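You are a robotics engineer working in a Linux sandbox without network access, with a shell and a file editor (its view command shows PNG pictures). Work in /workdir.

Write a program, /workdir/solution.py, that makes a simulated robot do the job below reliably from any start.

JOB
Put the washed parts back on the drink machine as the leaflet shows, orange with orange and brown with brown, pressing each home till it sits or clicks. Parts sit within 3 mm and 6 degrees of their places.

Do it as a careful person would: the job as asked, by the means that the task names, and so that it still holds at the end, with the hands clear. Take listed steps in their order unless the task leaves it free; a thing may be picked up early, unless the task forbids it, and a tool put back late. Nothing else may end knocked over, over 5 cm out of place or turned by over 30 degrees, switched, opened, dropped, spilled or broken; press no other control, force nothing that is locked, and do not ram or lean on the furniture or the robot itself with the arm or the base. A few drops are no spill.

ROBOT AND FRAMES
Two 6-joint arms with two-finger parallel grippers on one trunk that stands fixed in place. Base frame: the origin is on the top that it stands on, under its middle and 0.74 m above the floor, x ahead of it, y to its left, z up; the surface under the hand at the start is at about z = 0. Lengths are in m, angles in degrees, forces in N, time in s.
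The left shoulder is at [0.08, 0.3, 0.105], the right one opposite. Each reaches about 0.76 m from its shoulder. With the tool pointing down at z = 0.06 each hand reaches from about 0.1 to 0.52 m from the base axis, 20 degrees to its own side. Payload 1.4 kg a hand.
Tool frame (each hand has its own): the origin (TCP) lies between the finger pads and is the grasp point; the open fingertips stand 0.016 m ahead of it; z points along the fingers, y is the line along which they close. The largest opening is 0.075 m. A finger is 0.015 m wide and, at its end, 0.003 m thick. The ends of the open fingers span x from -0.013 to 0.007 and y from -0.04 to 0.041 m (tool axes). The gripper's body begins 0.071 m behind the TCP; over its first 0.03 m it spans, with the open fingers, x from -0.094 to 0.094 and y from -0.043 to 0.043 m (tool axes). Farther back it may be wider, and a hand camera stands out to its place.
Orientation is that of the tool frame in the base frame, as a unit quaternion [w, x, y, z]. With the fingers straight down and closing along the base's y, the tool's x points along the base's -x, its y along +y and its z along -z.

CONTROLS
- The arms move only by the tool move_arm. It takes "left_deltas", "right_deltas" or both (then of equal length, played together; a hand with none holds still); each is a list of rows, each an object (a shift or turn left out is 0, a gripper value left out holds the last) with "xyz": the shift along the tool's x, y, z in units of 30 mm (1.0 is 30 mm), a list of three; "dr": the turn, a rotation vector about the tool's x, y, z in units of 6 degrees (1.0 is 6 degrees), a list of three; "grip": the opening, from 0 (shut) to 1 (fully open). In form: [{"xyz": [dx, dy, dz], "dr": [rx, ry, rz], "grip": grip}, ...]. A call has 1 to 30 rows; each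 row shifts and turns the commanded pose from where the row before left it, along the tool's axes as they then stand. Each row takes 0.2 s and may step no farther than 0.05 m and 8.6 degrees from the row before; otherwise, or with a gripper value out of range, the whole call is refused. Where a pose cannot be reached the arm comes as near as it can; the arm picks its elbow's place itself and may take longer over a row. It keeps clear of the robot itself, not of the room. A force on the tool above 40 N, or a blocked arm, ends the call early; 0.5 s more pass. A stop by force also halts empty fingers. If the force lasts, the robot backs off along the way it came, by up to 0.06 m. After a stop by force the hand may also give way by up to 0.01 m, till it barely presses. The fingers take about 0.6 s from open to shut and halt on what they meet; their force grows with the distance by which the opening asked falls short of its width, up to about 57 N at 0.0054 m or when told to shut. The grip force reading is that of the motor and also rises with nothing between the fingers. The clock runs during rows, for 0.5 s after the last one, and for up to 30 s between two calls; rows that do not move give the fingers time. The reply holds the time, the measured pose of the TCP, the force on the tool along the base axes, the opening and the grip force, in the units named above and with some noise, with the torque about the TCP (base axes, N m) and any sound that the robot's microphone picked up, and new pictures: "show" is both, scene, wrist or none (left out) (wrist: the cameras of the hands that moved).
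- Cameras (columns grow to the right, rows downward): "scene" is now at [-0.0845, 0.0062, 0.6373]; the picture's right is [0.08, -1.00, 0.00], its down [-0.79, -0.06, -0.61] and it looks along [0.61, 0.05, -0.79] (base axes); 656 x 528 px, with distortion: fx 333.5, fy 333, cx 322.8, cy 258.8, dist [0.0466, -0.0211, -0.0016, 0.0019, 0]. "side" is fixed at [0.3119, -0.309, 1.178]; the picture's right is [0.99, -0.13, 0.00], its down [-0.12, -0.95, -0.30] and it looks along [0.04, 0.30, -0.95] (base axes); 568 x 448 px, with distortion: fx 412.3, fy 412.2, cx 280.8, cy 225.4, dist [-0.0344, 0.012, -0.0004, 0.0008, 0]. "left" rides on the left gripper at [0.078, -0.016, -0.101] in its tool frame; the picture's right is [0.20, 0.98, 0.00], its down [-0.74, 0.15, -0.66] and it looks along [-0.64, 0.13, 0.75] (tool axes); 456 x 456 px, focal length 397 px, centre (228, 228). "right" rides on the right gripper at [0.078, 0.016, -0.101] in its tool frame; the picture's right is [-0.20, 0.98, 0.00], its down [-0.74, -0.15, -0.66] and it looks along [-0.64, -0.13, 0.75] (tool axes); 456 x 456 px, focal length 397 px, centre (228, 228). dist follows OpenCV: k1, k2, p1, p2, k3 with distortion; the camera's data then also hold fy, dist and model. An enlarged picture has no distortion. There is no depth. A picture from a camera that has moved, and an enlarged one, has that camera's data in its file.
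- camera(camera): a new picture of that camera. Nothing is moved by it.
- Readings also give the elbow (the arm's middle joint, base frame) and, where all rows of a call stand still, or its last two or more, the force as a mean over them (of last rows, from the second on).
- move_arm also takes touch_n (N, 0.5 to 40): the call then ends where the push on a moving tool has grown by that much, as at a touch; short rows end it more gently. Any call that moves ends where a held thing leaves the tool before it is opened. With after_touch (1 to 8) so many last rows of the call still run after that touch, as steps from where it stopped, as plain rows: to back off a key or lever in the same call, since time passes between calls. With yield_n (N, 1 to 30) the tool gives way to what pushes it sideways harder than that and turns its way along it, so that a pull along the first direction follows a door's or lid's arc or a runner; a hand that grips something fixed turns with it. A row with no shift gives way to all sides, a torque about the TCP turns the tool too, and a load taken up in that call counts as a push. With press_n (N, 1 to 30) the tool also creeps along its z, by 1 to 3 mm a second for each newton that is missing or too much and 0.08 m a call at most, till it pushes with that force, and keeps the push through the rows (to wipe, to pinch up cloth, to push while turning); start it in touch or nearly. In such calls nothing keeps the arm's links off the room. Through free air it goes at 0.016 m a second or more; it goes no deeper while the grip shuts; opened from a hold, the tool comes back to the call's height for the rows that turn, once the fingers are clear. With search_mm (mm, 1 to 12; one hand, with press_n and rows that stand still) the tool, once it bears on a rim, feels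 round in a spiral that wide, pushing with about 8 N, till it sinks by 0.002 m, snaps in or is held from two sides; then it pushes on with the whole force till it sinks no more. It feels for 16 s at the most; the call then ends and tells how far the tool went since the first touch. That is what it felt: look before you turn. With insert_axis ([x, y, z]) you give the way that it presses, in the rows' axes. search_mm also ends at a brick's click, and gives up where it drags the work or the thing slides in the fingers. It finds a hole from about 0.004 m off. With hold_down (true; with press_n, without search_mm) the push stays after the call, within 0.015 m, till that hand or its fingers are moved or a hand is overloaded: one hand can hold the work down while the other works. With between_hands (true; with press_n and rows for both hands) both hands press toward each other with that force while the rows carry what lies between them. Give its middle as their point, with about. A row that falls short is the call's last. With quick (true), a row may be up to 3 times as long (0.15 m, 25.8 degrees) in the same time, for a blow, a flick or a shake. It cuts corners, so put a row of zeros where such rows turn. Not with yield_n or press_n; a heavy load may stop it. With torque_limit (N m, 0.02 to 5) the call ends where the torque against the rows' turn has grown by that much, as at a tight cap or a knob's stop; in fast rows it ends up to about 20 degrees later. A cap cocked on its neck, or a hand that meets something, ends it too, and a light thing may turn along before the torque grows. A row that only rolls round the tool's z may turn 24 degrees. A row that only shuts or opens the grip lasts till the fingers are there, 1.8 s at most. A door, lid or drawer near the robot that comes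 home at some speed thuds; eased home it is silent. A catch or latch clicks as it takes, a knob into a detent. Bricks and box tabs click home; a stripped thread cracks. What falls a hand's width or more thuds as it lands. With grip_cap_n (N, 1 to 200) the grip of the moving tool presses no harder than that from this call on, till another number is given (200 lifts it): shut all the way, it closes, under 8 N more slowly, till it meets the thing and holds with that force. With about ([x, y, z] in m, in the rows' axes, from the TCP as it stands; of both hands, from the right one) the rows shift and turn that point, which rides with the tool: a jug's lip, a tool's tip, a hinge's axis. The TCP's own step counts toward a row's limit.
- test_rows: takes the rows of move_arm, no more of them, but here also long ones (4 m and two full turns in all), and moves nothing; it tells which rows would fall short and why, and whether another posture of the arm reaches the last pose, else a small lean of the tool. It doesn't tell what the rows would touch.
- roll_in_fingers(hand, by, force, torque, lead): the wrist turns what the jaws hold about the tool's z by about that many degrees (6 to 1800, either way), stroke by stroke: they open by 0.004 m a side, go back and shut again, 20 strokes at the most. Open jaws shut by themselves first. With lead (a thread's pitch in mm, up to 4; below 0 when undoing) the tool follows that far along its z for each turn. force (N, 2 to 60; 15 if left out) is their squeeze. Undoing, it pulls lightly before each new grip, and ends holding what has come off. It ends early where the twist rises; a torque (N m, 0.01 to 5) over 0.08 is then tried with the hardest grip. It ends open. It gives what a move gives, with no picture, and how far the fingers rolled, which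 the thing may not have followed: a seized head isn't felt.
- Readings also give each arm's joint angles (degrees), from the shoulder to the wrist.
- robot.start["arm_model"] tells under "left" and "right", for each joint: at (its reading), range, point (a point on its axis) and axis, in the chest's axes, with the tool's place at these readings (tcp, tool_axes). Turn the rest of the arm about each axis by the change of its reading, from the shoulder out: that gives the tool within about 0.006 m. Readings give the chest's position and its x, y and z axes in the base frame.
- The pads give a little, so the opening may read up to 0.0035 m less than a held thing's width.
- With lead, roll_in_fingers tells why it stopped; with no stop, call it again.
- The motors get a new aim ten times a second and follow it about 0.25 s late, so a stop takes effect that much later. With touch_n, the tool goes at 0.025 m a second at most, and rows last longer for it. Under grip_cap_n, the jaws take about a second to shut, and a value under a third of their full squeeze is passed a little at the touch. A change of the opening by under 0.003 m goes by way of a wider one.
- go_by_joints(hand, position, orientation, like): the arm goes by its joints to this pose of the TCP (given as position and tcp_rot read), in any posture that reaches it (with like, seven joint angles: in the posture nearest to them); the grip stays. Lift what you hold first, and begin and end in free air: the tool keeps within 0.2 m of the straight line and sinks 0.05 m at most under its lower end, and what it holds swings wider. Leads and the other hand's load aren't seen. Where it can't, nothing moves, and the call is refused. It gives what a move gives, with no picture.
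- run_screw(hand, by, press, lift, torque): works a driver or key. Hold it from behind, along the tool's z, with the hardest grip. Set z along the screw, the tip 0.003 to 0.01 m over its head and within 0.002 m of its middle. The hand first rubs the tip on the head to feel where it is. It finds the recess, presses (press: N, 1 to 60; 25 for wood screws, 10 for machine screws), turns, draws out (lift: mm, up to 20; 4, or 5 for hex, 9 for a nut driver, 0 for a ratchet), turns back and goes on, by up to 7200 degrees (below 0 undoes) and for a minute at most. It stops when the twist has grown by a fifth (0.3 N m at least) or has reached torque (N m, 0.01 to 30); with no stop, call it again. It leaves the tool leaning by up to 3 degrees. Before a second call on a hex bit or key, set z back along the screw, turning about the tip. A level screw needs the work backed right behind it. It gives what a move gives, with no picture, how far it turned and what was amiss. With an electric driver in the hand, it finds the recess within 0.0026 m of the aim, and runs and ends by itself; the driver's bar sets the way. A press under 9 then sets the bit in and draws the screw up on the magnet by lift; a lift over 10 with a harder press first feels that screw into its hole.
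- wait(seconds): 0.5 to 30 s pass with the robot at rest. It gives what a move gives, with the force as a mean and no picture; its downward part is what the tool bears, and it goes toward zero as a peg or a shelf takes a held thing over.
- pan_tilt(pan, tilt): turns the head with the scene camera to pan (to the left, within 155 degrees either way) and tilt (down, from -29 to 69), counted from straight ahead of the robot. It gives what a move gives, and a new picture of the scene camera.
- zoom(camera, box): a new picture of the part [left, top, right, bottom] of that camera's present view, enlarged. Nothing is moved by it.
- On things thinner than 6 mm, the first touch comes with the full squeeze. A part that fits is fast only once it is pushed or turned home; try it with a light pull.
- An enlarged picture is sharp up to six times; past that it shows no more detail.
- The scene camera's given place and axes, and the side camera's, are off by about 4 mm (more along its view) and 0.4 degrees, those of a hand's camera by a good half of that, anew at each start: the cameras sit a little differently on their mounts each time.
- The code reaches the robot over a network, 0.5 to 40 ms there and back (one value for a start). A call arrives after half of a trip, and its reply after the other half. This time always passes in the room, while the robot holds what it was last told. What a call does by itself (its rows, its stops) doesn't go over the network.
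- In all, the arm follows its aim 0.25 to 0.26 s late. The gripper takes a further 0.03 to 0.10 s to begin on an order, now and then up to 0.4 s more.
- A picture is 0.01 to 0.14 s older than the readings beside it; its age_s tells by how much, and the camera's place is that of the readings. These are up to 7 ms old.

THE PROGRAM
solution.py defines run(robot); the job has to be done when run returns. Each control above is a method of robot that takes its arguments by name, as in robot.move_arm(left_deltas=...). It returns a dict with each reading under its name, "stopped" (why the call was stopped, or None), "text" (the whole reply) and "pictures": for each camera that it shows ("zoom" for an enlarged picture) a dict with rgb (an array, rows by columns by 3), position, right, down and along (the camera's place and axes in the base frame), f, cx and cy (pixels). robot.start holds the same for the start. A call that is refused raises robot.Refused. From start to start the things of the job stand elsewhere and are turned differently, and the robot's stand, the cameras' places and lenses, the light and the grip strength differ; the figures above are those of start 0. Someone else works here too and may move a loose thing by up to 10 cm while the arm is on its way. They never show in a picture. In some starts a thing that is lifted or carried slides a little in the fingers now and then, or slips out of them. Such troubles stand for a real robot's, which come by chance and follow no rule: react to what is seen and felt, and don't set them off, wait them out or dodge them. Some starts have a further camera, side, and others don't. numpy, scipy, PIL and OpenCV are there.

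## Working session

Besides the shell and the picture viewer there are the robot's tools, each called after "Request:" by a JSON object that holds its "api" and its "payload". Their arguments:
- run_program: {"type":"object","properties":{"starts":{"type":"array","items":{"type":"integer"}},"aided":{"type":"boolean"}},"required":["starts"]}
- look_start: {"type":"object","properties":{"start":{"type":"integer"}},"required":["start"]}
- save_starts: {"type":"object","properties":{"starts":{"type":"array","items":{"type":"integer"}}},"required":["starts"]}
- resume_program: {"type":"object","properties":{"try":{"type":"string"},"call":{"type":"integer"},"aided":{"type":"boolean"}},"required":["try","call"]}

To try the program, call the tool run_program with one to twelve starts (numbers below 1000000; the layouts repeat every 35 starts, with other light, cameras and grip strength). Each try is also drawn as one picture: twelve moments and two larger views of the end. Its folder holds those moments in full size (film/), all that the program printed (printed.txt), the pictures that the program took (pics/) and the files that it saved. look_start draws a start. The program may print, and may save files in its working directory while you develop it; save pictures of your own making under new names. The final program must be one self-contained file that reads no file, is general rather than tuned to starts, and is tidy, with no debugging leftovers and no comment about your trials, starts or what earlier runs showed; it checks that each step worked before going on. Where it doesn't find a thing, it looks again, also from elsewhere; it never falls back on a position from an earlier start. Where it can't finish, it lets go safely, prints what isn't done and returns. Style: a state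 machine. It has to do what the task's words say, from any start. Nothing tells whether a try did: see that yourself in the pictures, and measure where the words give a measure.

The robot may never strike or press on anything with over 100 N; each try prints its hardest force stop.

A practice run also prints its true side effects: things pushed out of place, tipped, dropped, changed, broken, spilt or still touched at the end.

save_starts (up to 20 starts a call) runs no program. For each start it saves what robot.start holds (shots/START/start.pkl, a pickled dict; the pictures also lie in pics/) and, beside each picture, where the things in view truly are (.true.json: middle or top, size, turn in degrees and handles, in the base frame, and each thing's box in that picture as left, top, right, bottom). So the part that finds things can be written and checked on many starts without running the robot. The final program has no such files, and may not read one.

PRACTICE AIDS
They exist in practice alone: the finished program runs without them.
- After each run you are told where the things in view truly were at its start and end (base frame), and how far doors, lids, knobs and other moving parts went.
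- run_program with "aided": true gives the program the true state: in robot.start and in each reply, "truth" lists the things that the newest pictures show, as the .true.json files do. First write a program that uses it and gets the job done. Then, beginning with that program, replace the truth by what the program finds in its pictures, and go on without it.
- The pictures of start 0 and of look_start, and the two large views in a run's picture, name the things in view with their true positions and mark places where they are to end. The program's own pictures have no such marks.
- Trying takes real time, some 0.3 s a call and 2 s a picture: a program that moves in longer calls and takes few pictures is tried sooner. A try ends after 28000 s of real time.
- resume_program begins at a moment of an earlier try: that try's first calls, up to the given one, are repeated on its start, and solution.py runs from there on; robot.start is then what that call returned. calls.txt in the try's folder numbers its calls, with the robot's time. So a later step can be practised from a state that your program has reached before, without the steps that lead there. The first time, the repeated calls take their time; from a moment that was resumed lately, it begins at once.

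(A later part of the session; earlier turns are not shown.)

```bash
cd /workdir && cat src/82_search.py src/85_grasps.py src/70_planning.py
```

```text
# --------------------------------------------------------------------------
# Searching for a part that has been moved or has fallen
# --------------------------------------------------------------------------

@dataclass
class Find:
    rating: float
    weight: float               # more for a good rating and for many edges
    place: np.ndarray
    eye: np.ndarray             # from where it was seen


class Search:
    """Gathers the places at which pictures seem to show a part."""

    def __init__(self, bench, part):
        self.bench, self.part, self.start, self.finds = bench, part, part.world, []

    @property
    def others(self):
        return [body for body in self.bench.scene if body is not self.part]

    @property
    def best(self):
        return max(self.finds, key=lambda find: find.weight, default=Find(0, 0, self.start, None))

    def sure(self, rating):
        return self.best.rating > rating and self.best.weight > 2.2

    def spots(self, view, pixels):
        """Where the lines of sight through some pixels meet the table or what stands on it."""
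        eye, rays = view.world[:3, 3], view.rays(np.reshape(pixels, (-1, 2)))
        return eye + rays * trace([body for body in self.others if not body.berth], eye, rays)[0][:, None]

    def closer(self, camera, whole, point, span):
        view = enlarged(self.bench.robot, camera, whole, point, span)
        view.overlook(self.others)
        return view

    def attempt(self, view, place, grid, doubt, count):
        """Seek the part about a place; a find is rated by its edges and colours, less where it is unlikely."""
        bench, part = self.bench, self.part
        part.put(place)
        score = bench.seek([view], part, pose(None, part.middle), grid, doubt, count, [bench.table, part])
        twins = [other for other in bench.parts if other.kind is part.kind and other is not part]
        if score > 0.2 and all(np.linalg.norm(twin.middle - part.middle) > 25 * MM for twin in twins):
            against = sum(map(part.is_near, part.missed)) + 2 * (lean(part.world) > 165)
            rating = score * min(0.4 + likeness(view, part, bench.scene), 1) * 0.84 ** against
            weight = (rating - 0.15) * len(Edges(view, part, bench.scene)) ** 0.4
            self.finds.append(Find(rating, weight, part.world, view.world[:3, 3]))
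        part.put(self.start)

    def nearby(self):
        """Try the part as it lay, in its place or moved by up to a hand's length."""
        view = self.closer("scene", self.bench.overview, self.part.middle, 400)
        for reach, count in ((6, 1), (114, 8)):
            grid = lattice((reach, 3), (reach, 3), yaw=None if self.part.kind.turns == ROUND else (24, 6))
            self.attempt(view, self.start, grid, lying(200, 30), count)
        return self

    def among(self, camera, whole, pixels):
        """Try the part near some points of a camera's view, whichever way up."""
        part, reach = self.part, 20 + self.part.size / 4
        grid = lattice((reach, 3), (reach, 3), yaw=(15, 2 * part.turn_step))
        for spot in self.spots(whole, pixels):
            view, ray = self.closer(camera, whole, spot, part.size + 140), spot - whole.world[:3, 3]
            for rest in part.rests():
                place = pose(None, spot + (ray / ray[2] - [0, 0, 1]) * carry(rest, part.shape.middle)[2]) @ rest
                self.attempt(view, place, grid, spread(200, 200, 3, 6, 6, 30), 2)
            if self.sure(0.55):
                break

    def settle(self, enough):
        """Whether the best find is good enough; the part is then put there, to rest on what is under it."""
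        part, find = self.part, self.best
        if find.rating < enough:
            return False
        part.put(find.place)
        if not part.is_near(self.start):
            places = np.array([shift(*far * unit(part.middle - find.eye)) @ find.place for far in range(-20, 60)])
            touching = clearance(place_beads(places, outline_beads(part.shape)), self.bench.standing(part)) < 0
            if touching.any() and not touching[0]:
                part.put(places[touching.argmax()])
        part.doubt = spread(4, 4, 2, 0.3, 0.3, 4) if lean(part.world) < 0.5 else spread(4, 4, 4, 4, 4, 4)
        return True

    def changes(self):
        """The points at which the head's view differs most from what it was at first, other parts apart."""
        bench = self.bench
        view = View(bench.robot.camera(camera="scene")["pictures"]["scene"], bench.head)
        change = np.min([abs(shades(view.rgb) - backdrop).max(2) for backdrop in bench.backdrops], 0)
        known = covered(view, [body for body in self.others if body.berth or body in bench.parts], 3)
        return self.blots(view, np.clip(change - 0.08, 0, 0.3) * (1 - 0.75 * known), 5)

    def oddities(self, view):
        """The points at which a view differs most from what it should show."""
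        expected = painted(view, self.others)[..., :3]
        known = expected[..., 0] >= 0
        cast = shades(view.rgb) - shades(np.maximum(expected, 0))
        cast -= np.median(cast[known], axis=0)
        return self.blots(view, np.clip(np.maximum(np.ptp(cast, axis=2), abs(cast.mean(2)) / 2) - 0.25, 0, 0.3) * known, 3)

    def blots(self, view, marks, count):
        """The middles of the densest few blots of about the part's size, out of those on the table within reach."""
        size = self.part.size * MM * view.focal[0] / view.world[2, 3]
        density = cv2.GaussianBlur(marks.astype(np.float32), (0, 0), size / 7)
        rows, columns = np.nonzero((density == maximum_filter(density, int(size / 2))) & (density > 0.005))
        pixels = np.c_[columns, rows][np.argsort(-density[rows, columns])]
        spots = self.spots(view, pixels)
        return pixels[(spots[:, 0] > -50 * MM) & (np.linalg.norm(spots[:, :2] * [1, 0.8], axis=1) < 0.75)][:count]


# --------------------------------------------------------------------------
# Choosing a hand and a grip for a part, and a spot where it can change grips
# --------------------------------------------------------------------------

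@dataclass
class Grasp:
    strain: float
    arm: Arm
    grip: np.ndarray            # the hand's pose in the part's frame
    width: float                # of the part, between the fingers
    turn: np.ndarray = None     # how that frame is turned as the part is gripped
    spot: np.ndarray = None     # where it is taken first, if it cannot go straight home
    handed: bool = False        # whether the other hand takes it over there


def easiest(grasps, count=None):
    return sorted((grasp for grasp in grasps if np.isfinite(grasp.strain)), key=lambda grasp: grasp.strain)[:count]


class Planner:
    """Plans for one part; after setbacks its choices vary."""

    def __init__(self, bench, part, setbacks=0):
        self.bench, self.part, self.kind = bench, part, part.kind
        self.bodies = bench.standing(part)
        self.random, self.whim = np.random.default_rng(setbacks), min(0.2 * max(setbacks - 1, 0), 0.6)

    def room(self, arm, width, others=()):
        return Room(arm, [*self.bodies, *others], self.kind.opening(width))

    def lifting(self, room, hands):
        """The strain of gripping the part and lifting it."""
        return room.strain(hands) + room.strain(shift(z=15) @ hands)

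    def placing(self, arm, grips, give=0):
        """The strain of putting the part in."""
        home, room = self.bench.machine.world @ self.part.home, self.room(arm, self.kind.width)
        stations = (self.kind.before(15, arm.side), self.kind.rest)
        return sum(room.strain(home @ station @ grips, give) for station in stations)

    def lever(self, grips):
        return np.linalg.norm((grips @ PAD)[:, :2, 3] - self.part.shape.middle[:2], axis=1) * self.kind.weight * 15

    def picks(self, arm, width, grips):
        """For each of some grips, the easiest way to take hold of the part with it."""
        other = self.bench.arms[-arm.side]
        turned, others = (self.kind.alike, other.bodies) if other.held else (self.kind.stances, ())
        room = self.room(arm, width, others)
        strains = self.lifting(room, self.part.world @ turned[:, None] @ grips) + (turned[:, 2, 2:3] < 0.999)
        strains = (strains + self.lever(grips)) * np.exp(self.whim * self.random.normal(size=len(grips)))
        return [Grasp(strains[i, j], arm, grips[j], width, turned[i]) for j, i in enumerate(strains.argmin(0))]

    def puts(self, arm):
        """For each of the part's grips, the easiest way to put it in."""
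        grips = self.kind.grips
        strains = self.placing(arm, self.kind.alike[:, None] @ grips).min(0) + (arm.side != self.part.side)
        return [Grasp(strain, arm, grip, self.kind.width) for strain, grip in zip(strains, grips)]

    def pinches(self, arm):
        """Ways to take hold of the part that serve only to turn it."""
        for width, grips in self.kind.pinches:
            spheres = place_beads(grips, self.room(arm, width).hand)
            grips = grips[clearance(spheres, [Body("part", self.part.shape)]) > MM]
            yield from (replace(pick, strain=pick.strain + 2) for pick in self.picks(arm, width, grips))

    def grasp(self):
        """The easiest way to take the part home, straight if that is possible."""
        arms = [arm for arm in self.bench.arms.values() if arm.held is None]
        picks = [pick for arm in arms for pick in self.picks(arm, self.kind.width, self.kind.grips)]
        puts = [put for arm in arms for put in self.puts(arm)]
        best = easiest((replace(pick, strain=pick.strain + put.strain) for pick, put in zip(picks, puts)), 1)
        if not best or best[0].strain > 8:
            best = easiest(best + self.by_way_of([UPRIGHT], easiest(picks, 8), self.endings(), not self.kind.stands), 1)
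        if not best or best[0].strain > 25:
            best = easiest(best + self.turned_over(picks + [pinch for arm in arms for pinch in self.pinches(arm)]), 1)
        return best[0] if best else None

    def regrasp(self, arm):
        """The way to another grip on a part that lies badly in the hand."""
        best = self.turned_over([Grasp(0, arm, inverse(self.part.local), arm.span)])
        if not best:
            raise Trouble("it lies badly in the hand")
        return best[0]

    def turned_over(self, picks):
        """A grasp that lays the part down better, or hands it over, or at least brings it out into the open."""
        picks, endings = easiest(picks), self.endings()
        picks = picks[::len(picks) // 60 + 1]
        tumbles = [UPRIGHT] * self.kind.stands + self.kind.tumbles
        return (self.by_way_of(tumbles, picks, endings, False) or self.by_way_of(None, picks, endings, True)
                or self.by_way_of([tumble for tumble in tumbles if tumble != OVER], picks, picks, False))

    def endings(self):
        """The easiest ways to put the part in, with either hand and from either of its ends."""
        levers, ends = self.lever(self.kind.grips), self.kind.stances[::max(self.kind.turns // 2, 1)]
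        return easiest((replace(put, strain=put.strain + lever, grip=turned @ put.grip) for arm in self.bench.arms.values()
                        for put, lever in zip(self.puts(arm), levers) for turned in ends), 40)

    def spots(self, tumbles, count=8000):
        """Free poses before the machine and the mats, lying on the table or else in the air, and how tight each is."""
        spots = turns(2, self.random.uniform(-np.pi, np.pi, count))
        if tumbles:
            spots[:, :2, 3] = self.random.uniform((40, -360), (240, 360), (count, 2)) * MM
            spots = spots @ np.resize([self.part.resting(tumble) for tumble in tumbles], (count, 4, 4))
        else:
            spots[:, :3, :3] = Rotation.from_quat(self.random.normal(size=(count, 4))).as_matrix()
            spots[:, :3, 3] = self.random.uniform((120, -150, 100), (260, 150, 260), (count, 3)) * MM
        beside = [body for body in self.bodies if not tumbles or body is not self.bench.table]
        gaps = clearance(place_beads(spots, outline_beads(self.part.shape, 24)), beside) / MM
        return spots[gaps > 12], 20 / (gaps[gaps > 12] - 5)

    def ease(self, grasp, spots):
        """A quick measure of how well a grasp reaches spots, clear of the joints' ends and of the table."""
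        hands, chain, bulk = spots @ grasp.grip, grasp.arm.chain, self.room(grasp.arm, grasp.width).bulk
        lowest = (hands[:, 2, :3] @ bulk[:, :3].T + hands[:, 2, 3:] - bulk[:, 3]).min(1)
        return np.minimum(chain.leeway(chain.joints(hands)), 2 * lowest / MM)

    def by_way_of(self, tumbles, picks, puts, handed):
        """The easiest of some grasps that brings the part to a spot where one of some others gets it, or none."""
        if not picks or not puts:
            return []
        spots, tight = self.spots(tumbles)
        eases = np.array([[np.max([self.ease(g, spots) for g in grasps if g.arm is arm] + [-tight], 0)
                           for arm in self.bench.arms.values()] for grasps in (picks, puts)])
        ease = np.minimum(eases[0], eases[1, ::-1] if handed else eases[1].max(0)).max(0)
        likely = np.argsort(tight + 12 / np.maximum(ease, 0.1))[:200]
        spots, tight = spots[likely], tight[likely]
        first, second = (np.array([g.strain + self.lifting(self.room(g.arm, g.width), spots @ g.grip) for g in grasps])
                         for grasps in (picks, puts))
        total = first[:, None] + second + tight + 2
        if handed:
            total[np.equal.outer([g.arm.side for g in picks], [g.arm.side for g in puts])] = np.inf
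        for i, j, k in zip(*np.unravel_index(np.argsort(total.ravel())[:600], total.shape)):
            if not handed or (np.isfinite(total[i, j, k]) and self.apart(picks[i], puts[j], spots[k])):
                return easiest([replace(picks[i], strain=total[i, j, k], spot=spots[k], handed=handed)])
        return []

    def apart(self, giver, taker, spot):
        """Whether a hand can come to take the part that the other holds."""
        ghost = giver.arm.ghost(giver.arm.chain.joints(spot @ giver.grip), self.kind.opening(giver.width))
        hands = spot @ taker.grip @ np.array([np.eye(4), shift(z=-35)])
        return (self.room(taker.arm, taker.width, ghost).gaps(taker.arm.chain.joints(hands)) > 5 * MM).all()


# --------------------------------------------------------------------------
# Planning: postures and ways that keep clear of things
# --------------------------------------------------------------------------

LEVERS = np.array([0.4, 0.4, 0.35, 0.25, 0.2, 0.12])
MARGINS = ((24, 0.15), (18, 0.1), (13, 0.05), (9, 0.02), (7, 0.0))


def outline_beads(shape, count=60):
    """Points that outline a shape, as spheres of no size."""
    points = np.vstack([shape.points, *(piece.core() for piece in shape.turned)])
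    chosen, far = [], np.full(len(points), FAR)
    for _ in range(count):
        chosen.append(points[far.argmax()])
        far = np.minimum(far, np.linalg.norm(points - chosen[-1], axis=1))
    return np.c_[chosen, np.zeros(count)]


class Room:
    """The gaps between an arm, with its fingers so far open and perhaps a load, and some bodies."""

    def __init__(self, arm, bodies, opening, load=None):
        self.arm, self.bodies = arm, bodies
        self.hand = hand_beads(arm.eye.local, opening * MM)
        self.bulk = self.hand[self.hand[:, 3] > 10 * MM]
        if load is not None:
            spheres = place_beads(load.local, outline_beads(load.shape))
            self.hand, self.bulk = np.vstack([self.hand, spheres]), np.vstack([self.bulk, spheres])

    def leeway(self, q):
        """Degrees left before the arm refuses a posture, for a joint's sake or the camera's, at the shoulder."""
        read = q - self.arm.offsets.at(q)
        frames = self.arm.chain.links(read)
        apart = np.linalg.norm((frames[-1] @ self.arm.eye.local - frames[1])[..., :3, 3], axis=-1) / MM
        return np.fmin(self.arm.chain.leeway(read), (apart - 80) / 2.5)

    def gaps(self, q):
        frames = self.arm.chain.links(q)
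        spheres = [place_beads(frames[-1], self.hand)] + [place_beads(frames[i], LINK_BEADS[i]) for i in (2, 3)]
        own = carry_each(np.linalg.inv(frames[1]) @ frames[-1], self.bulk[:, :3])
        own[..., 2] -= np.clip(own[..., 2], 0, UPPER_ARM * MM)
        own = (np.linalg.norm(own, axis=-1) - self.bulk[:, 3] - 45 * MM).min(-1)
        return np.minimum(clearance(np.concatenate(spheres, -2), self.bodies), own)

    def strain(self, poses, give=0):
        """How near each pose of the hand comes to a joint's end or to touching; infinite where it gets there."""
        q = self.arm.chain.joints(poses)
        leeway, strain = self.leeway(q) + give / 3, np.full(q.shape[:-1], np.inf)
        able = leeway > 2
        if able.any():
            gaps = self.gaps(q[able]) / MM + give
            strain[able] = np.where(gaps > 1, 6 / (leeway[able] - 1) + 4 / np.maximum(gaps - 0.5, 0.5), np.inf)
        return strain

    def route(self, goal):
        """A path of joint angles to a posture, clear by a margin that shrinks toward tight ends."""
        if self.leeway(goal) < -1:
            raise Trouble("the pose is out of reach")
        chain, ends = self.arm.chain, np.array([self.arm.q, goal])
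        slack, leeway = self.gaps(ends) - 1.5 * MM, min(self.leeway(ends).min() - 1, 4)

        def fits(q):
            near = np.linalg.norm((q[:, None] - ends) * LEVERS, axis=-1)
            wanted = np.minimum((slack + growth * near).min(1), margin * MM)
            return (self.gaps(q) > wanted) & (self.leeway(q) > leeway)

        def passable(a, b):
            return fits(np.linspace(a, b, int(np.linalg.norm((a - b) * LEVERS) / (9 * MM)) + 3)[1:-1]).all()

        random, nodes = np.random.default_rng(0), np.zeros((0, 6))
        exits = [shift(*np.multiply(way, far)) @ tool for tool in chain.tool(ends) for far in (20, 45, 80, 130, 190)
                 for way in ((0, 0, 1), (-0.5, 0, 0.9), (-1, 0, 0.2), (0, 0.7, 0.7), (0, -0.7, 0.7))]
        for margin, growth in MARGINS:
            if passable(*ends):
                return ends
            fresh = chain.joints(np.vstack([exits, scattered(chain, ends, 700, random)]))
            fresh = fresh[self.leeway(fresh) > leeway]
            nodes = np.vstack([ends, np.unique(np.vstack([nodes[2:], fresh[fits(fresh)][:220]]), axis=0)])
            path = shortest(nodes, passable)
            if path is not None:
                return path
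        raise Trouble("no free way was found")


def way_out(arm, hand, width, bodies):
    """Joint angles along a straight way from a pose of the hand to where its fingers are free to open and shut."""
    steps = np.array(list(product((0, 15, 30, 45, 60), (0, 20, 40, 65), (0, 20), (0, 8))))
    lines = np.array([arm.line(shift(-back, 0, up) @ hand @ shift(z=-out) @ spin(y=-pitch), hand)
                      for up, out, back, pitch in steps])
    now, wide, *narrow = (Room(arm, bodies, opening) for opening in (width, WIDEST, 50, 25, 0))
    able = now.leeway(lines).min(1) > min(now.leeway(lines[0, 0]) - 0.5, 2)
    if not able.any():
        raise Trouble("the pose is out of reach")
    lines, steps = lines[able], steps[able]
    along = now.gaps(lines[:, [1, 2, 4, 6]]).min(1) / MM
    clear = np.min([wide.gaps(lines[:, -1]) + 5 * MM, *(room.gaps(lines[:, -1]) for room in narrow)], 0) / MM
    merit = 4 * np.minimum(along, 4) + np.minimum(clear, 16) - np.linalg.norm(steps * [1, 1.3, 1.3, 2], axis=1) / 15
    return lines[merit.argmax()]


def scattered(chain, ends, count, random):
    """Poses of the hand between two postures, moved some way and mostly up."""
    share = np.clip(random.uniform(-0.3, 1.3, (count, 1)), 0, 1)
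    reach = random.uniform(0.015, 0.15, (count, 1))
    steps = (random.normal(size=(count, 6)) * [0.7, 0.7, 0.7, 1.5, 2, 2] + [-0.3, 0, 0.7, 0, -1, 0]) * reach
    tools = chain.tool(ends[0] + share * (ends[1] - ends[0]))
    tools[:, :3, :3] = Rotation.from_rotvec(steps[:, 3:]).as_matrix() @ tools[:, :3, :3]
    tools[:, :3, 3] += steps[:, :3]
    return tools


def shortest(nodes, passable):
    """A way from the first posture to the second by short steps between the others, with corners cut; or None."""
    lengths = np.linalg.norm((nodes[:, None] - nodes) * LEVERS, axis=-1)
    near = lengths.argsort(1).argsort(1) <= np.where(np.arange(len(nodes)) < 2, 25, 10)[:, None]
    lengths, free = np.where(near | near.T, lengths + 5 * lengths ** 2, 0), set()
    for _ in range(200):
        before = dijkstra(lengths, True, 1, return_predecessors=True)[1]
        if before[0] < 0:
            return None
        way = [0]
        while way[-1] != 1:
            way.append(before[way[-1]])
        for i, j in set(zip(way, way[1:])) - free:
            if passable(nodes[i], nodes[j]):
                free.add((i, j))
            else:
                lengths[i, j] = lengths[j, i] = 0
        if free >= set(zip(way, way[1:])):
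            path, kept = nodes[way], [0]
            while kept[-1] < len(path) - 1:
                later = range(len(path) - 1, kept[-1] + 1, -1)
                kept.append(next((i for i in later if passable(path[kept[-1]], path[i])), kept[-1] + 1))
            return path[kept]
    return None
```

```bash
cd /workdir && cat src/60_arm.py src/30_shapes.py
```

```text
# --------------------------------------------------------------------------
# An arm: where it truly is, and how to bring it to a pose despite its friction
# --------------------------------------------------------------------------

FRICTION = np.array([0.65, 0.6, 0.8, 0.9, 1.0, 0.7]) * DEG
STIFFNESS = np.array([80.0, 80.0, 80.0, 10.0, 10.0, 10.0])
ROCKING = np.repeat([sign * np.array(way) for way in ((1, 0), (0.8, 0.8), (0.8, -0.8), (0, 1)) for sign in (1, -1)], 2, 0)


class Trouble(Exception):
    """A step did not work."""


class Offsets:
    """How far the true joint angles lie from the readings: a Gaussian process fed by the hand's pictures."""

    MEMORY = 80
    FLAWS = np.sqrt([np.diag(spread(*[mm] * 3, *[degrees] * 3))
                     for mm, degrees in [(5.5, 0.55), *[(1, 0.3)] * 5, (2, 0.2)]])

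    def __init__(self, chain):
        self.chain = chain
        self.places, self.values, self.noises = np.zeros((0, 6)), np.zeros((0, 6)), np.zeros((0, 6, 6))
        self.solve()

    def causes(self, q):
        """The offsets that come of a typical flaw in each link, each joint's zero and each joint's play."""
        frames = self.chain.links(q)
        screws = self.chain.screws(frames)
        links = [np.broadcast_to(self.chain.base, frames[0].shape), *frames[:5], frames[6]]
        flaws = np.concatenate([adjoint(link) * size for link, size in zip(links, self.FLAWS)], -1)
        weight = carry_each(frames[5], np.array([[0, 0, 0.07]]))[..., 0, :, None]
        sinking = -(screws[..., :3, :] + np.cross(screws[..., 3:, :], weight, axis=-2))[..., 2:, :]
        zeros = np.broadcast_to(np.eye(6) * DEG, screws.shape)
        return np.concatenate([np.linalg.solve(screws, flaws), 1.2 * zeros, np.tanh(sinking / 0.008) * zeros], -1)

    def kernel(self, q, ages):
        """What is left beyond those causes is alike for postures that are near in place and time."""
        far = ((q[..., None, :] - self.places) ** 2).sum(-1) / DEG ** 2 / 2
        apart = abs(ages - np.arange(len(self.places), 0, -1))
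        return (0.05 * np.exp(-far / 50 ** 2) + 0.015 * np.exp(-far / 12 ** 2 - apart / 5)) * DEG ** 2

    def learn(self, q, value, noise):
        self.places, self.values, self.noises = (
            np.concatenate([old, [new]])[-self.MEMORY:]
            for old, new in ((self.places, q), (self.values, value), (self.noises, noise)))
        self.solve()

    def solve(self):
        causes = self.causes(self.places)
        self.known = causes.reshape(-1, causes.shape[-1])
        among = self.kernel(self.places, np.arange(len(self.places), 0, -1)[:, None])
        among = self.known @ self.known.T + np.kron(among, np.eye(6)) + block_diag(np.zeros((0, 0)), *self.noises)
        self.inverse = np.linalg.inv(among)
        self.weights = self.inverse @ self.values.ravel()

    def at(self, q):
        offsets = self.causes(q) @ (self.weights @ self.known) + self.kernel(q, 1) @ self.weights.reshape(-1, 6)
        return np.clip(offsets, -12 * DEG, 12 * DEG)

    def doubt(self, q):
        causes = self.causes(q)
        tie = causes @ self.known.T + np.kron(self.kernel(q, 0), np.eye(6))
        return causes @ causes.T + 0.065 * DEG ** 2 * np.eye(6) - tie @ self.inverse @ tie.T


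class Arm:
    def __init__(self, robot, side):
        self.robot, self.side, self.name = robot, side, NAMES[side]
        self.chain = Chain(robot.start, self.name, side)
        self.offsets = Offsets(self.chain)
        self.hand = Body("hand", None)
        self.eye = Frame(None, self.hand)
        self.fingers = [Body("finger", finger_shape(s), parent=self.hand) for s in SIDES]
        self.limbs = {link: Body("arm", Shape(post(45, spheres[[0, -1], 2] / MM + [-40, 40], (spheres[-1, 0] / MM, 0, 0))))
                      for link, spheres in LINK_BEADS.items()}
        self.held, self.span, self.shut = None, 0.0, False
        self.view, self.trim = None, np.zeros(6)
        self.clicked = self.popped = False      # whether a latch was heard to take, or to let go
        self.note(robot.start)
        self.command, self.adrift = self.chain.tool(self.read), True
        self.eye.local = inverse(self.command) @ camera_pose(robot.start["pictures"][self.name])
        self.hand.shape = hand_shape(self.eye.local)

    @property
    def bodies(self):
        return [self.hand, *self.fingers, *self.limbs.values()]

    def ghost(self, q, opening):
        """The arm's bodies as they would stand at other angles."""
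        frames = self.chain.links(q)
        return [Body("hand", self.hand.shape, frames[-1]),
                *(Body("finger", finger.shape, frames[-1] @ shift(y=s * opening / 2)) for s, finger in zip(SIDES, self.fingers)),
                *(Body("arm", limb.shape, frames[link]) for link, limb in self.limbs.items())]

    def note(self, reply):
        """Take in new readings; the position is read more finely than the angles."""
        self.reply = reply
        q = np.array(reply[self.name + "_joint angles"])[JOINTS] * DEG
        rest = carry(inverse(self.chain.tool(q)), reply[self.name + "_position"])
        self.read = q + np.linalg.pinv(self.chain.jacobian(q)[:3]) @ rest
        self.width = reply[self.name + "_width"] / MM
        for s, finger in zip(SIDES, self.fingers):
            finger.local = shift(y=s * self.width / 2)
        self.reckon()

    def reckon(self):
        self.q = self.read + self.offsets.at(self.read)
        frames = self.chain.links(self.q)
        self.hand.local = frames[-1]
        for link, limb in self.limbs.items():
            limb.local = frames[link]

    def doubt(self):
        jacobian = self.chain.jacobian(self.q)
        return jacobian @ self.offsets.doubt(self.read) @ jacobian.T

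    def learn(self, covariance):
        """The hand has been put where a picture shows it."""
        back = np.linalg.inv(self.chain.jacobian(self.q))
        noise = back @ (3 * covariance + spread(0.15, 0.15, 0.15, 0.05, 0.05, 0.05)) @ back.T
        self.offsets.learn(self.read, self.chain.joints(self.hand.local) - self.read, noise)
        self.reckon()

    def reading(self, q):
        """What the joints read when they truly stand at q."""
        return q - self.offsets.at(q - self.offsets.at(q))

    def line(self, goal, start=None):
        """True joint angles along the straight way of the hand to a pose."""
        start = self.hand.world if start is None else start
        return self.chain.joints(np.array([blend(start, goal, share) for share in np.linspace(0, 1, 9)]))

    def paced(self, path, pace):
        """Readings along a path of true angles, a row apart, each led by the friction that it meets."""
        if np.isnan(path).any():
            raise Trouble("the pose is out of reach")
        fine = np.vstack([np.linspace(a, b, int(abs(b - a).max() / DEG) + 2)[1:] for a, b in zip(path, path[1:])])
        fine = self.reading(np.vstack([path[:1], fine]))
        tools = self.chain.tool(fine)
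        steps = np.array([difference(a, b) for a, b in zip(tools, tools[1:])])
        cost = np.maximum(np.linalg.norm(steps[:, :3], axis=1) / MM, np.linalg.norm(steps[:, 3:], axis=1) / DEG * 5)
        spent = np.r_[0, np.cumsum(cost + 1e-9)]
        marks = np.linspace(0, spent[-1], int(spent[-1] / pace) + 2)
        rows = np.array([np.interp(marks, spent, joint) for joint in fine.T]).T
        ahead = rows[np.minimum(np.arange(1, len(rows)) + 1, len(rows) - 1)] - rows[np.maximum(np.arange(len(rows) - 1) - 2, 0)]
        return list(rows[1:] + FRICTION * np.tanh(ahead / (0.2 * DEG)))

    def send(self, readings, opening=None):
        """Command a row for each set of readings."""
        if self.adrift:
            self.anchor()
        rows, commands, readings = [], [self.command], np.array(readings)
        if self.held is not None:
            weight, middle = -self.held.kind.weight * DOWN, carry(self.held.local, self.held.shape.middle)
            readings = readings + [self.yielding(q, weight, middle) for q in readings]
        for tool in self.chain.tool(np.clip(readings, *self.chain.limits + [[1.5 * DEG], [-1.5 * DEG]])):
            step = difference(commands[-1], tool)
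            count = int(max(np.linalg.norm(step[:3]) / (48 * MM), np.linalg.norm(step[3:]) / (8.4 * DEG))) + 1
            for left in range(count, 0, -1):
                step = difference(commands[-1], tool) / left
                commands.append(commands[-1] @ motion(step))
                rows.append({"xyz": (step[:3] / (30 * MM)).tolist(), "dr": (step[3:] / (6 * DEG)).tolist()})
        if opening is not None:
            rows[0]["grip"], self.shut = opening / WIDEST, opening == 0
        for first in range(0, len(rows), 30):
            self.command = commands[min(first + 30, len(rows))]
            self.call(rows[first:first + 30])

    def call(self, rows):
        reply = self.robot.move_arm(**{self.name + "_deltas": rows})
        self.note(reply)
        for sound in re.findall("snap|click|pop", str(reply.get("heard"))):
            self.clicked, self.popped = sound != "pop", sound == "pop"
        if reply["stopped"] or "out of reach" in reply["text"]:
            self.command = self.chain.tool(self.read)
            raise Trouble(reply["stopped"] or "the pose is out of reach")
        if self.held is not None and not self.holding():
            raise Trouble("it slipped out of the fingers")

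    def holding(self):
        """Whether the fingers stand as wide as what they are meant to hold."""
        return self.width > 0.6 and abs(self.width - self.span) < 4

    def anchor(self):
        """Rows add to a command that a stop leaves uncertain; a move by joints, where granted, sets it outright."""
        tool = self.chain.tool(self.read)
        x, y, z, w = Rotation.from_matrix(tool[:3, :3]).as_quat().tolist()
        with suppress(self.robot.Refused):
            self.note(self.robot.go_by_joints(hand=self.name, position=tool[:3, 3].tolist(), orientation=[w, x, y, z],
                                              like=self.reply[self.name + "_joint angles"]))
            self.command, self.adrift = tool, False

    def travel(self, path, pace=30, opening=None):
        self.trim = self.trim * np.exp(-np.linalg.norm(path[-1] - self.q) / 0.5)
        rows = self.paced(path, pace)
        self.send(np.array([*rows, rows[-1], rows[-1], self.reading(path[-1])]) + self.trim, opening)
        if opening is not None and abs(self.width - opening) > 4:
            raise Trouble("the fingers have met something")

    def glide(self, goal, pace=12):
        self.travel(self.line(goal), pace)

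    def approach(self, goal, way, points, within=0.8):
        """Come to a pose along a way, over and over, till points of the hand lie on their lines within so many mm."""
        q, back = self.reading(self.chain.joints(np.array([goal, pose(None, -6 * MM * way) @ goal])))
        side = np.where(q >= back, 1, -1)
        lead, back = 1.2 * FRICTION * side, back - 0.4 * DEG * side
        for gain in (0.9, 0.7, 0.5, 0.5):
            self.send(np.array([*[back - lead] * 3, (back + q) / 2 + lead, *[q + lead] * 3, q]) + self.trim)
            self.trim = np.clip(self.trim + gain * (q - self.read), -1.5 * DEG, 1.5 * DEG)
            miss = (carry(self.hand.world, points) - carry(goal, points)) / MM
            if np.linalg.norm(np.cross(miss, way), axis=1).max() < within and abs(miss @ way).max() < 3 * within:
                return

    def yielding(self, q, force, point):
        """How far the command has to lead the joints for a force (N, world axes) at a point of the hand."""
        force = self.chain.tool(q)[:3, :3].T @ force
        return self.chain.jacobian(q).T @ np.r_[force, np.cross(point, force)] / STIFFNESS

    def feel(self, goals, pace=3):
        """Go slowly through some poses that lie just past a touch."""
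        rows = []
        for start, goal in zip([self.hand.world, *goals], goals):
            rows += self.paced(self.line(goal, start), pace)
            rows += rows[-1:]
        self.send(np.array(rows) + self.trim)

    def short_of(self, goal, way):
        return (goal - self.hand.world)[:3, 3] @ way / MM

    def push(self, goal, way, point, force, pace=4, wiggle=0):
        """Go straight to a pose, bear on it with a force along a way, perhaps rocking across it, and ease off."""
        start, length = self.hand.world, self.short_of(goal, way)
        for stage in (blend(start, goal, gone / length) for gone in np.arange(14, length - 20, 28)):
            self.feel([stage], pace)
            if self.short_of(stage, way) > 8:
                raise Trouble("it has caught on something")
        path = self.line(goal)
        rows, q = self.paced(path, pace), self.reading(path[-1])
        across = wiggle * ROCKING @ [np.cross(way, [0, 1, 0]), [0, 1, 0]] if wiggle else []
        forces = [*np.outer((0.2, 0.4, 0.6, 0.8, 1), force * way), *(force * way + lead for lead in across),
                  *np.outer((force, force, force / 2, min(force / 4, 4)), way)]
        self.send(np.array([*rows, *(q + self.yielding(q, lead, point) for lead in forces)]) + self.trim)
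        self.send([self.read] * 2)

    def coax(self, goal, way, nudges):
        """Slide what the fingers hold on to the depth of a pose, moving it a little aside wherever it catches."""
        end = shift(*self.short_of(goal, way) * way) @ self.hand.world
        for y, z in nudges:
            self.approach(shift(*[0, y, z] - 14 * way) @ end, way, TIPS[:1], 0.5)
            for depth, lag in ((-6, 2.5), (0, 5.5)):
                stage = shift(*[0, y, z] + depth * way) @ end
                self.feel([stage])
                if self.short_of(stage, way) > lag:
                    break
            else:
                return

    def grip(self, opening):
        self.shut |= opening == 0
        self.call([{"grip": opening / WIDEST}, {}])
        self.shut = opening == 0

    def picture(self):
        self.view = View(self.robot.camera(camera=self.name)["pictures"][self.name], self.eye)
        return self.view
# --------------------------------------------------------------------------
# The machine, its parts and the hand (mm; x away from the robot, z up)
# --------------------------------------------------------------------------

DARK, BLACK, GREY = (66, 66, 72), (25, 25, 25), (48, 48, 46)
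WHITE, STEEL, WOOD = (215, 218, 215), (125, 127, 138), (125, 100, 65)
GREEN, BLUE, SLATE, BEECH = (65, 155, 95), (60, 115, 185), (118, 135, 140), (200, 182, 130)
LEFT, RIGHT = 1, -1
SIDES = (LEFT, RIGHT)
NAMES = {LEFT: "left", RIGHT: "right"}
TINT = {LEFT: (235, 130, 35), RIGHT: (105, 58, 48)}


def both(half, middle=0.0):
    return middle - half, middle + half


def tray(xs, half, zs, wall, colour, y=0.0):
    """Four walls round a rectangle."""
    return [box((xs[0], xs[0] + wall), both(half, y), zs, colour),
            box((xs[1] - wall, xs[1]), both(half, y), zs, colour),
            *(box(xs, (y + s * half, y + s * (half - wall)), zs, colour) for s in SIDES)]


def machine_shape():
    pieces = [box((36.3, 169.5), both(109.9), (0, 171.9), DARK),
              box((-46, 36.3), both(109.9), (115, 124.6), DARK),
              box((-69, 36.3), both(109.9), (0, 7.8), DARK)]
    for s in SIDES:
        rail = [(-69, 109.9), (-69, 101.2), (-55.8, 96.1), (36.3, 96.1), (36.3, 109.9)]
        pieces += [Turned([(0, 124.65), (7.5, 124.65)], BLACK, (0, 50 * s, 0)),
                   box((56.1, 146.4), both(22.1, 50 * s), (171, 172), TINT[s]),
                   *tray((42.2, 160.5), 32.3, (171.9, 178.3), 3.2, DARK, 50 * s),
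                   box((-46, -30.5), (100.8 * s, 109.9 * s), (124.6, 160), DARK),
                   box((-46, -41.2), (94.3 * s, 100.8 * s), (124.6, 160), DARK),
                   box((-35.1, -30.5), (94.3 * s, 100.8 * s), (124.6, 160), DARK),
                   Block([(x, y * s, z) for x, y in rail for z in (7.8, 17.6)], DARK)]
    return Shape(*pieces)


def mat_shape(side):
    pieces = [box((-180, 190), (-133 * side, 156.4 * side), (0, 8), SLATE),
              box(both(13.3, -140), both(13.3, 57 * side), (8, 28.3), WOOD),
              box(both(15.3, -140), both(15.3, -10 * side), (8, 20), WOOD)]
    for x in (-40, 40):
        pieces.append(box(both(3.9, x), both(12.2, -73 * side), (8, 15), WOOD))
        pieces += [box(both(3.9, x), both(1.9, 10.3 * s - 73 * side), (15, 22.6), WOOD) for s in SIDES]
    if side == RIGHT:
        pieces += tray(both(106.7, 25), 8.9, (8, 23.5), 5.7, WOOD, 113)
    return Shape(*pieces)


def pan_shape(side):
    return Shape(box(both(47.5), both(95), (0, 3), STEEL), *tray(both(47.5), 95, (0, 17.4), 2.4, STEEL),
                 *(box(both(45.1), (84.5 * s, 92.6 * s), (3, 10.2), STEEL) for s in SIDES))


def grille_shape(side):
    slots = [box(both(33.5), both(1.5, s * (15.1 + 11.3 * i)), (2, 3.05), UNKNOWN) for s in SIDES for i in range(7)]
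    return Shape(box(both(43.6), both(91), (0, 3), STEEL), box(both(36), both(1.4), (3, 20.6), STEEL), *slots)


def nozzle_shape(side):
    return Shape(Turned([(0, 0), (5, 0), (7, 3), (7, 20.6), (13.3, 20.6), (13.3, 31.7), (9.2, 31.7), (9.2, 22.9),
                         (3.9, 22.9), (3.9, 1)], BLUE))


def funnel_shape(side):
    return Shape(Turned([(0, 0), (6.6, 0), (8.6, 3), (8.6, 9), (26.9, 22.7), (26.9, 36.8), (23.6, 36.8), (23.6, 22.6),
                         (5, 11), (5, 1)], WHITE))


def trap_shape(side):
    return Shape(Turned([(14.3, 0), (23, 0), (23, 5), (26.9, 5), (26.9, 14.6), (14.3, 14.6), (14.3, 0.01)], GREEN))


def canister_shape(side):
    spout, wide = (-69.9, -40.2), both(17.1)
    pieces = [*tray((-40.2, 69.6), 28, (0, 80), 2.9, WHITE), box((-39, 68.5), both(27), (1, 30), WHITE, plain=True),
              box(spout, wide, (8.7, 15), WHITE), box((-69.9, -60.5), wide, (31.8, 45.2), WHITE),
              box((-49.6, -40.2), wide, (31.8, 45.2), WHITE), box((-40.3, -39), both(22), (55.3, 74.1), TINT[side])]
    for s in SIDES:
        pieces += [box(spout, (8.5 * s, 17.1 * s), (15, 31.8), WHITE),
                   box((-60.5, -49.6), (6.5 * s, 17.1 * s), (31.8, 45.2), WHITE),
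                   box((-25.4, 55), (27 * s, 28.1 * s), (40, 68.2), TINT[side])]
    return Shape(*pieces)


def auger_shape(side):
    return Shape(Turned([(0, -75.3), (7.4, -75.3), (7.4, -54), (0, -54)], BLACK, axis="x"),
                 Turned([(6.9, -54), (6.9, 65)], UNKNOWN, axis="x"),
                 Turned([(6.9, 65), (2.5, 75.7), (0, 75.7)], DARK, axis="x"), ripple=13.5)


def chute_shape(side):
    tint = TINT[side]
    return Shape(box(both(24.8), both(20.4), (38.3, 42.9), tint), box((-24.8, -22.1), both(20.4), (0, 38.3), tint),
                 box(both(5, 14.8), both(5.9), (28.9, 38.3), tint, plain=True),
                 *(box((-24.8, 10.6), (17.7 * s, 20.4 * s), (0, 38.3), tint) for s in SIDES))


def lid_shape(side):
    tint = TINT[side]
    return Shape(box(both(55.9), both(28.7), (5, 8), tint), box(both(23.9), both(6.5), (8, 20.2), tint),
                 box(both(50.8), both(23.9), (0, 5), tint))


def panel_shape(side):
    discs = [Turned([(0, -2.7), (11, -2.7)], TINT[s], (-50 * s, 0, 35), "y") for s in SIDES]
    return Shape(box(both(100), both(2.5), (0, 54.8), WHITE), *discs)


def finger_shape(s):
    def section(z, xs, ys):
        return [(x, s * y, z) for x in xs for y in ys]

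    tip, knee = section(16, (-7.2, 5.2), (0, 2.2)), section(-13.1, (-30, 6.1), (0.3, 6.8))
    root = section(-56.6, (-67.3, 6.8), (2.7, 24.6))
    foot = section(-56, (-72, 9), (1, 25)) + section(-72, (-88, 9), (1, 25))
    return Shape(Block(tip + knee, GREY), Block(knee + root, GREY), Block(foot, UNKNOWN, plain=True))


def hand_shape(mount):
    """The gripper's body, and the camera on its bracket."""
    camera = carry(mount, box(both(15), both(15), (-30, -2), UNKNOWN).corners) / MM
    ends = np.array([(-15, 0, -128), camera.mean(0) - [4, 0, 0]])
    bracket = [end + [0, y, z] for end in ends for y in both(7) for z in both(7)]
    return Shape(box((-94, 8), both(44), (-97, -71), UNKNOWN, plain=True), post(32, (-200, -97), (-44, 0, 0)),
                 Block(camera, UNKNOWN, plain=True), Block(bracket, UNKNOWN, plain=True))


def post(radius, heights, at=(0, 0, 0)):
    low, high = heights
    return Turned([(0, low), (radius, low), (radius, high), (0, high)], UNKNOWN, at, plain=True)


def trunk_shape():
    """The robot's mast and the feet of its arms."""
    return Shape(post(52, (0, 50)), post(30, (50, 500), (-15, 0, 0)),
                 *(post(45, (0, 140), (60, 300 * s, 0)) for s in SIDES),
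                 *(box((22, 98), both(105, 300 * s), (0, 55), UNKNOWN, plain=True) for s in SIDES))


def table_shape():
    return Shape(box((-360, 570), (-1200, 455), (-20, 0), BEECH, plain=True))


def keep_out_shape():
    """The room behind and beside the mats, where other things stand."""
    return Shape(box((362, 600), both(280), (0, 140), UNKNOWN, plain=True),
                 box((390, 600), both(280), (0, 600), UNKNOWN, plain=True),
                 box((10, 200), (-800, -480), (0, 70), UNKNOWN, plain=True))
```

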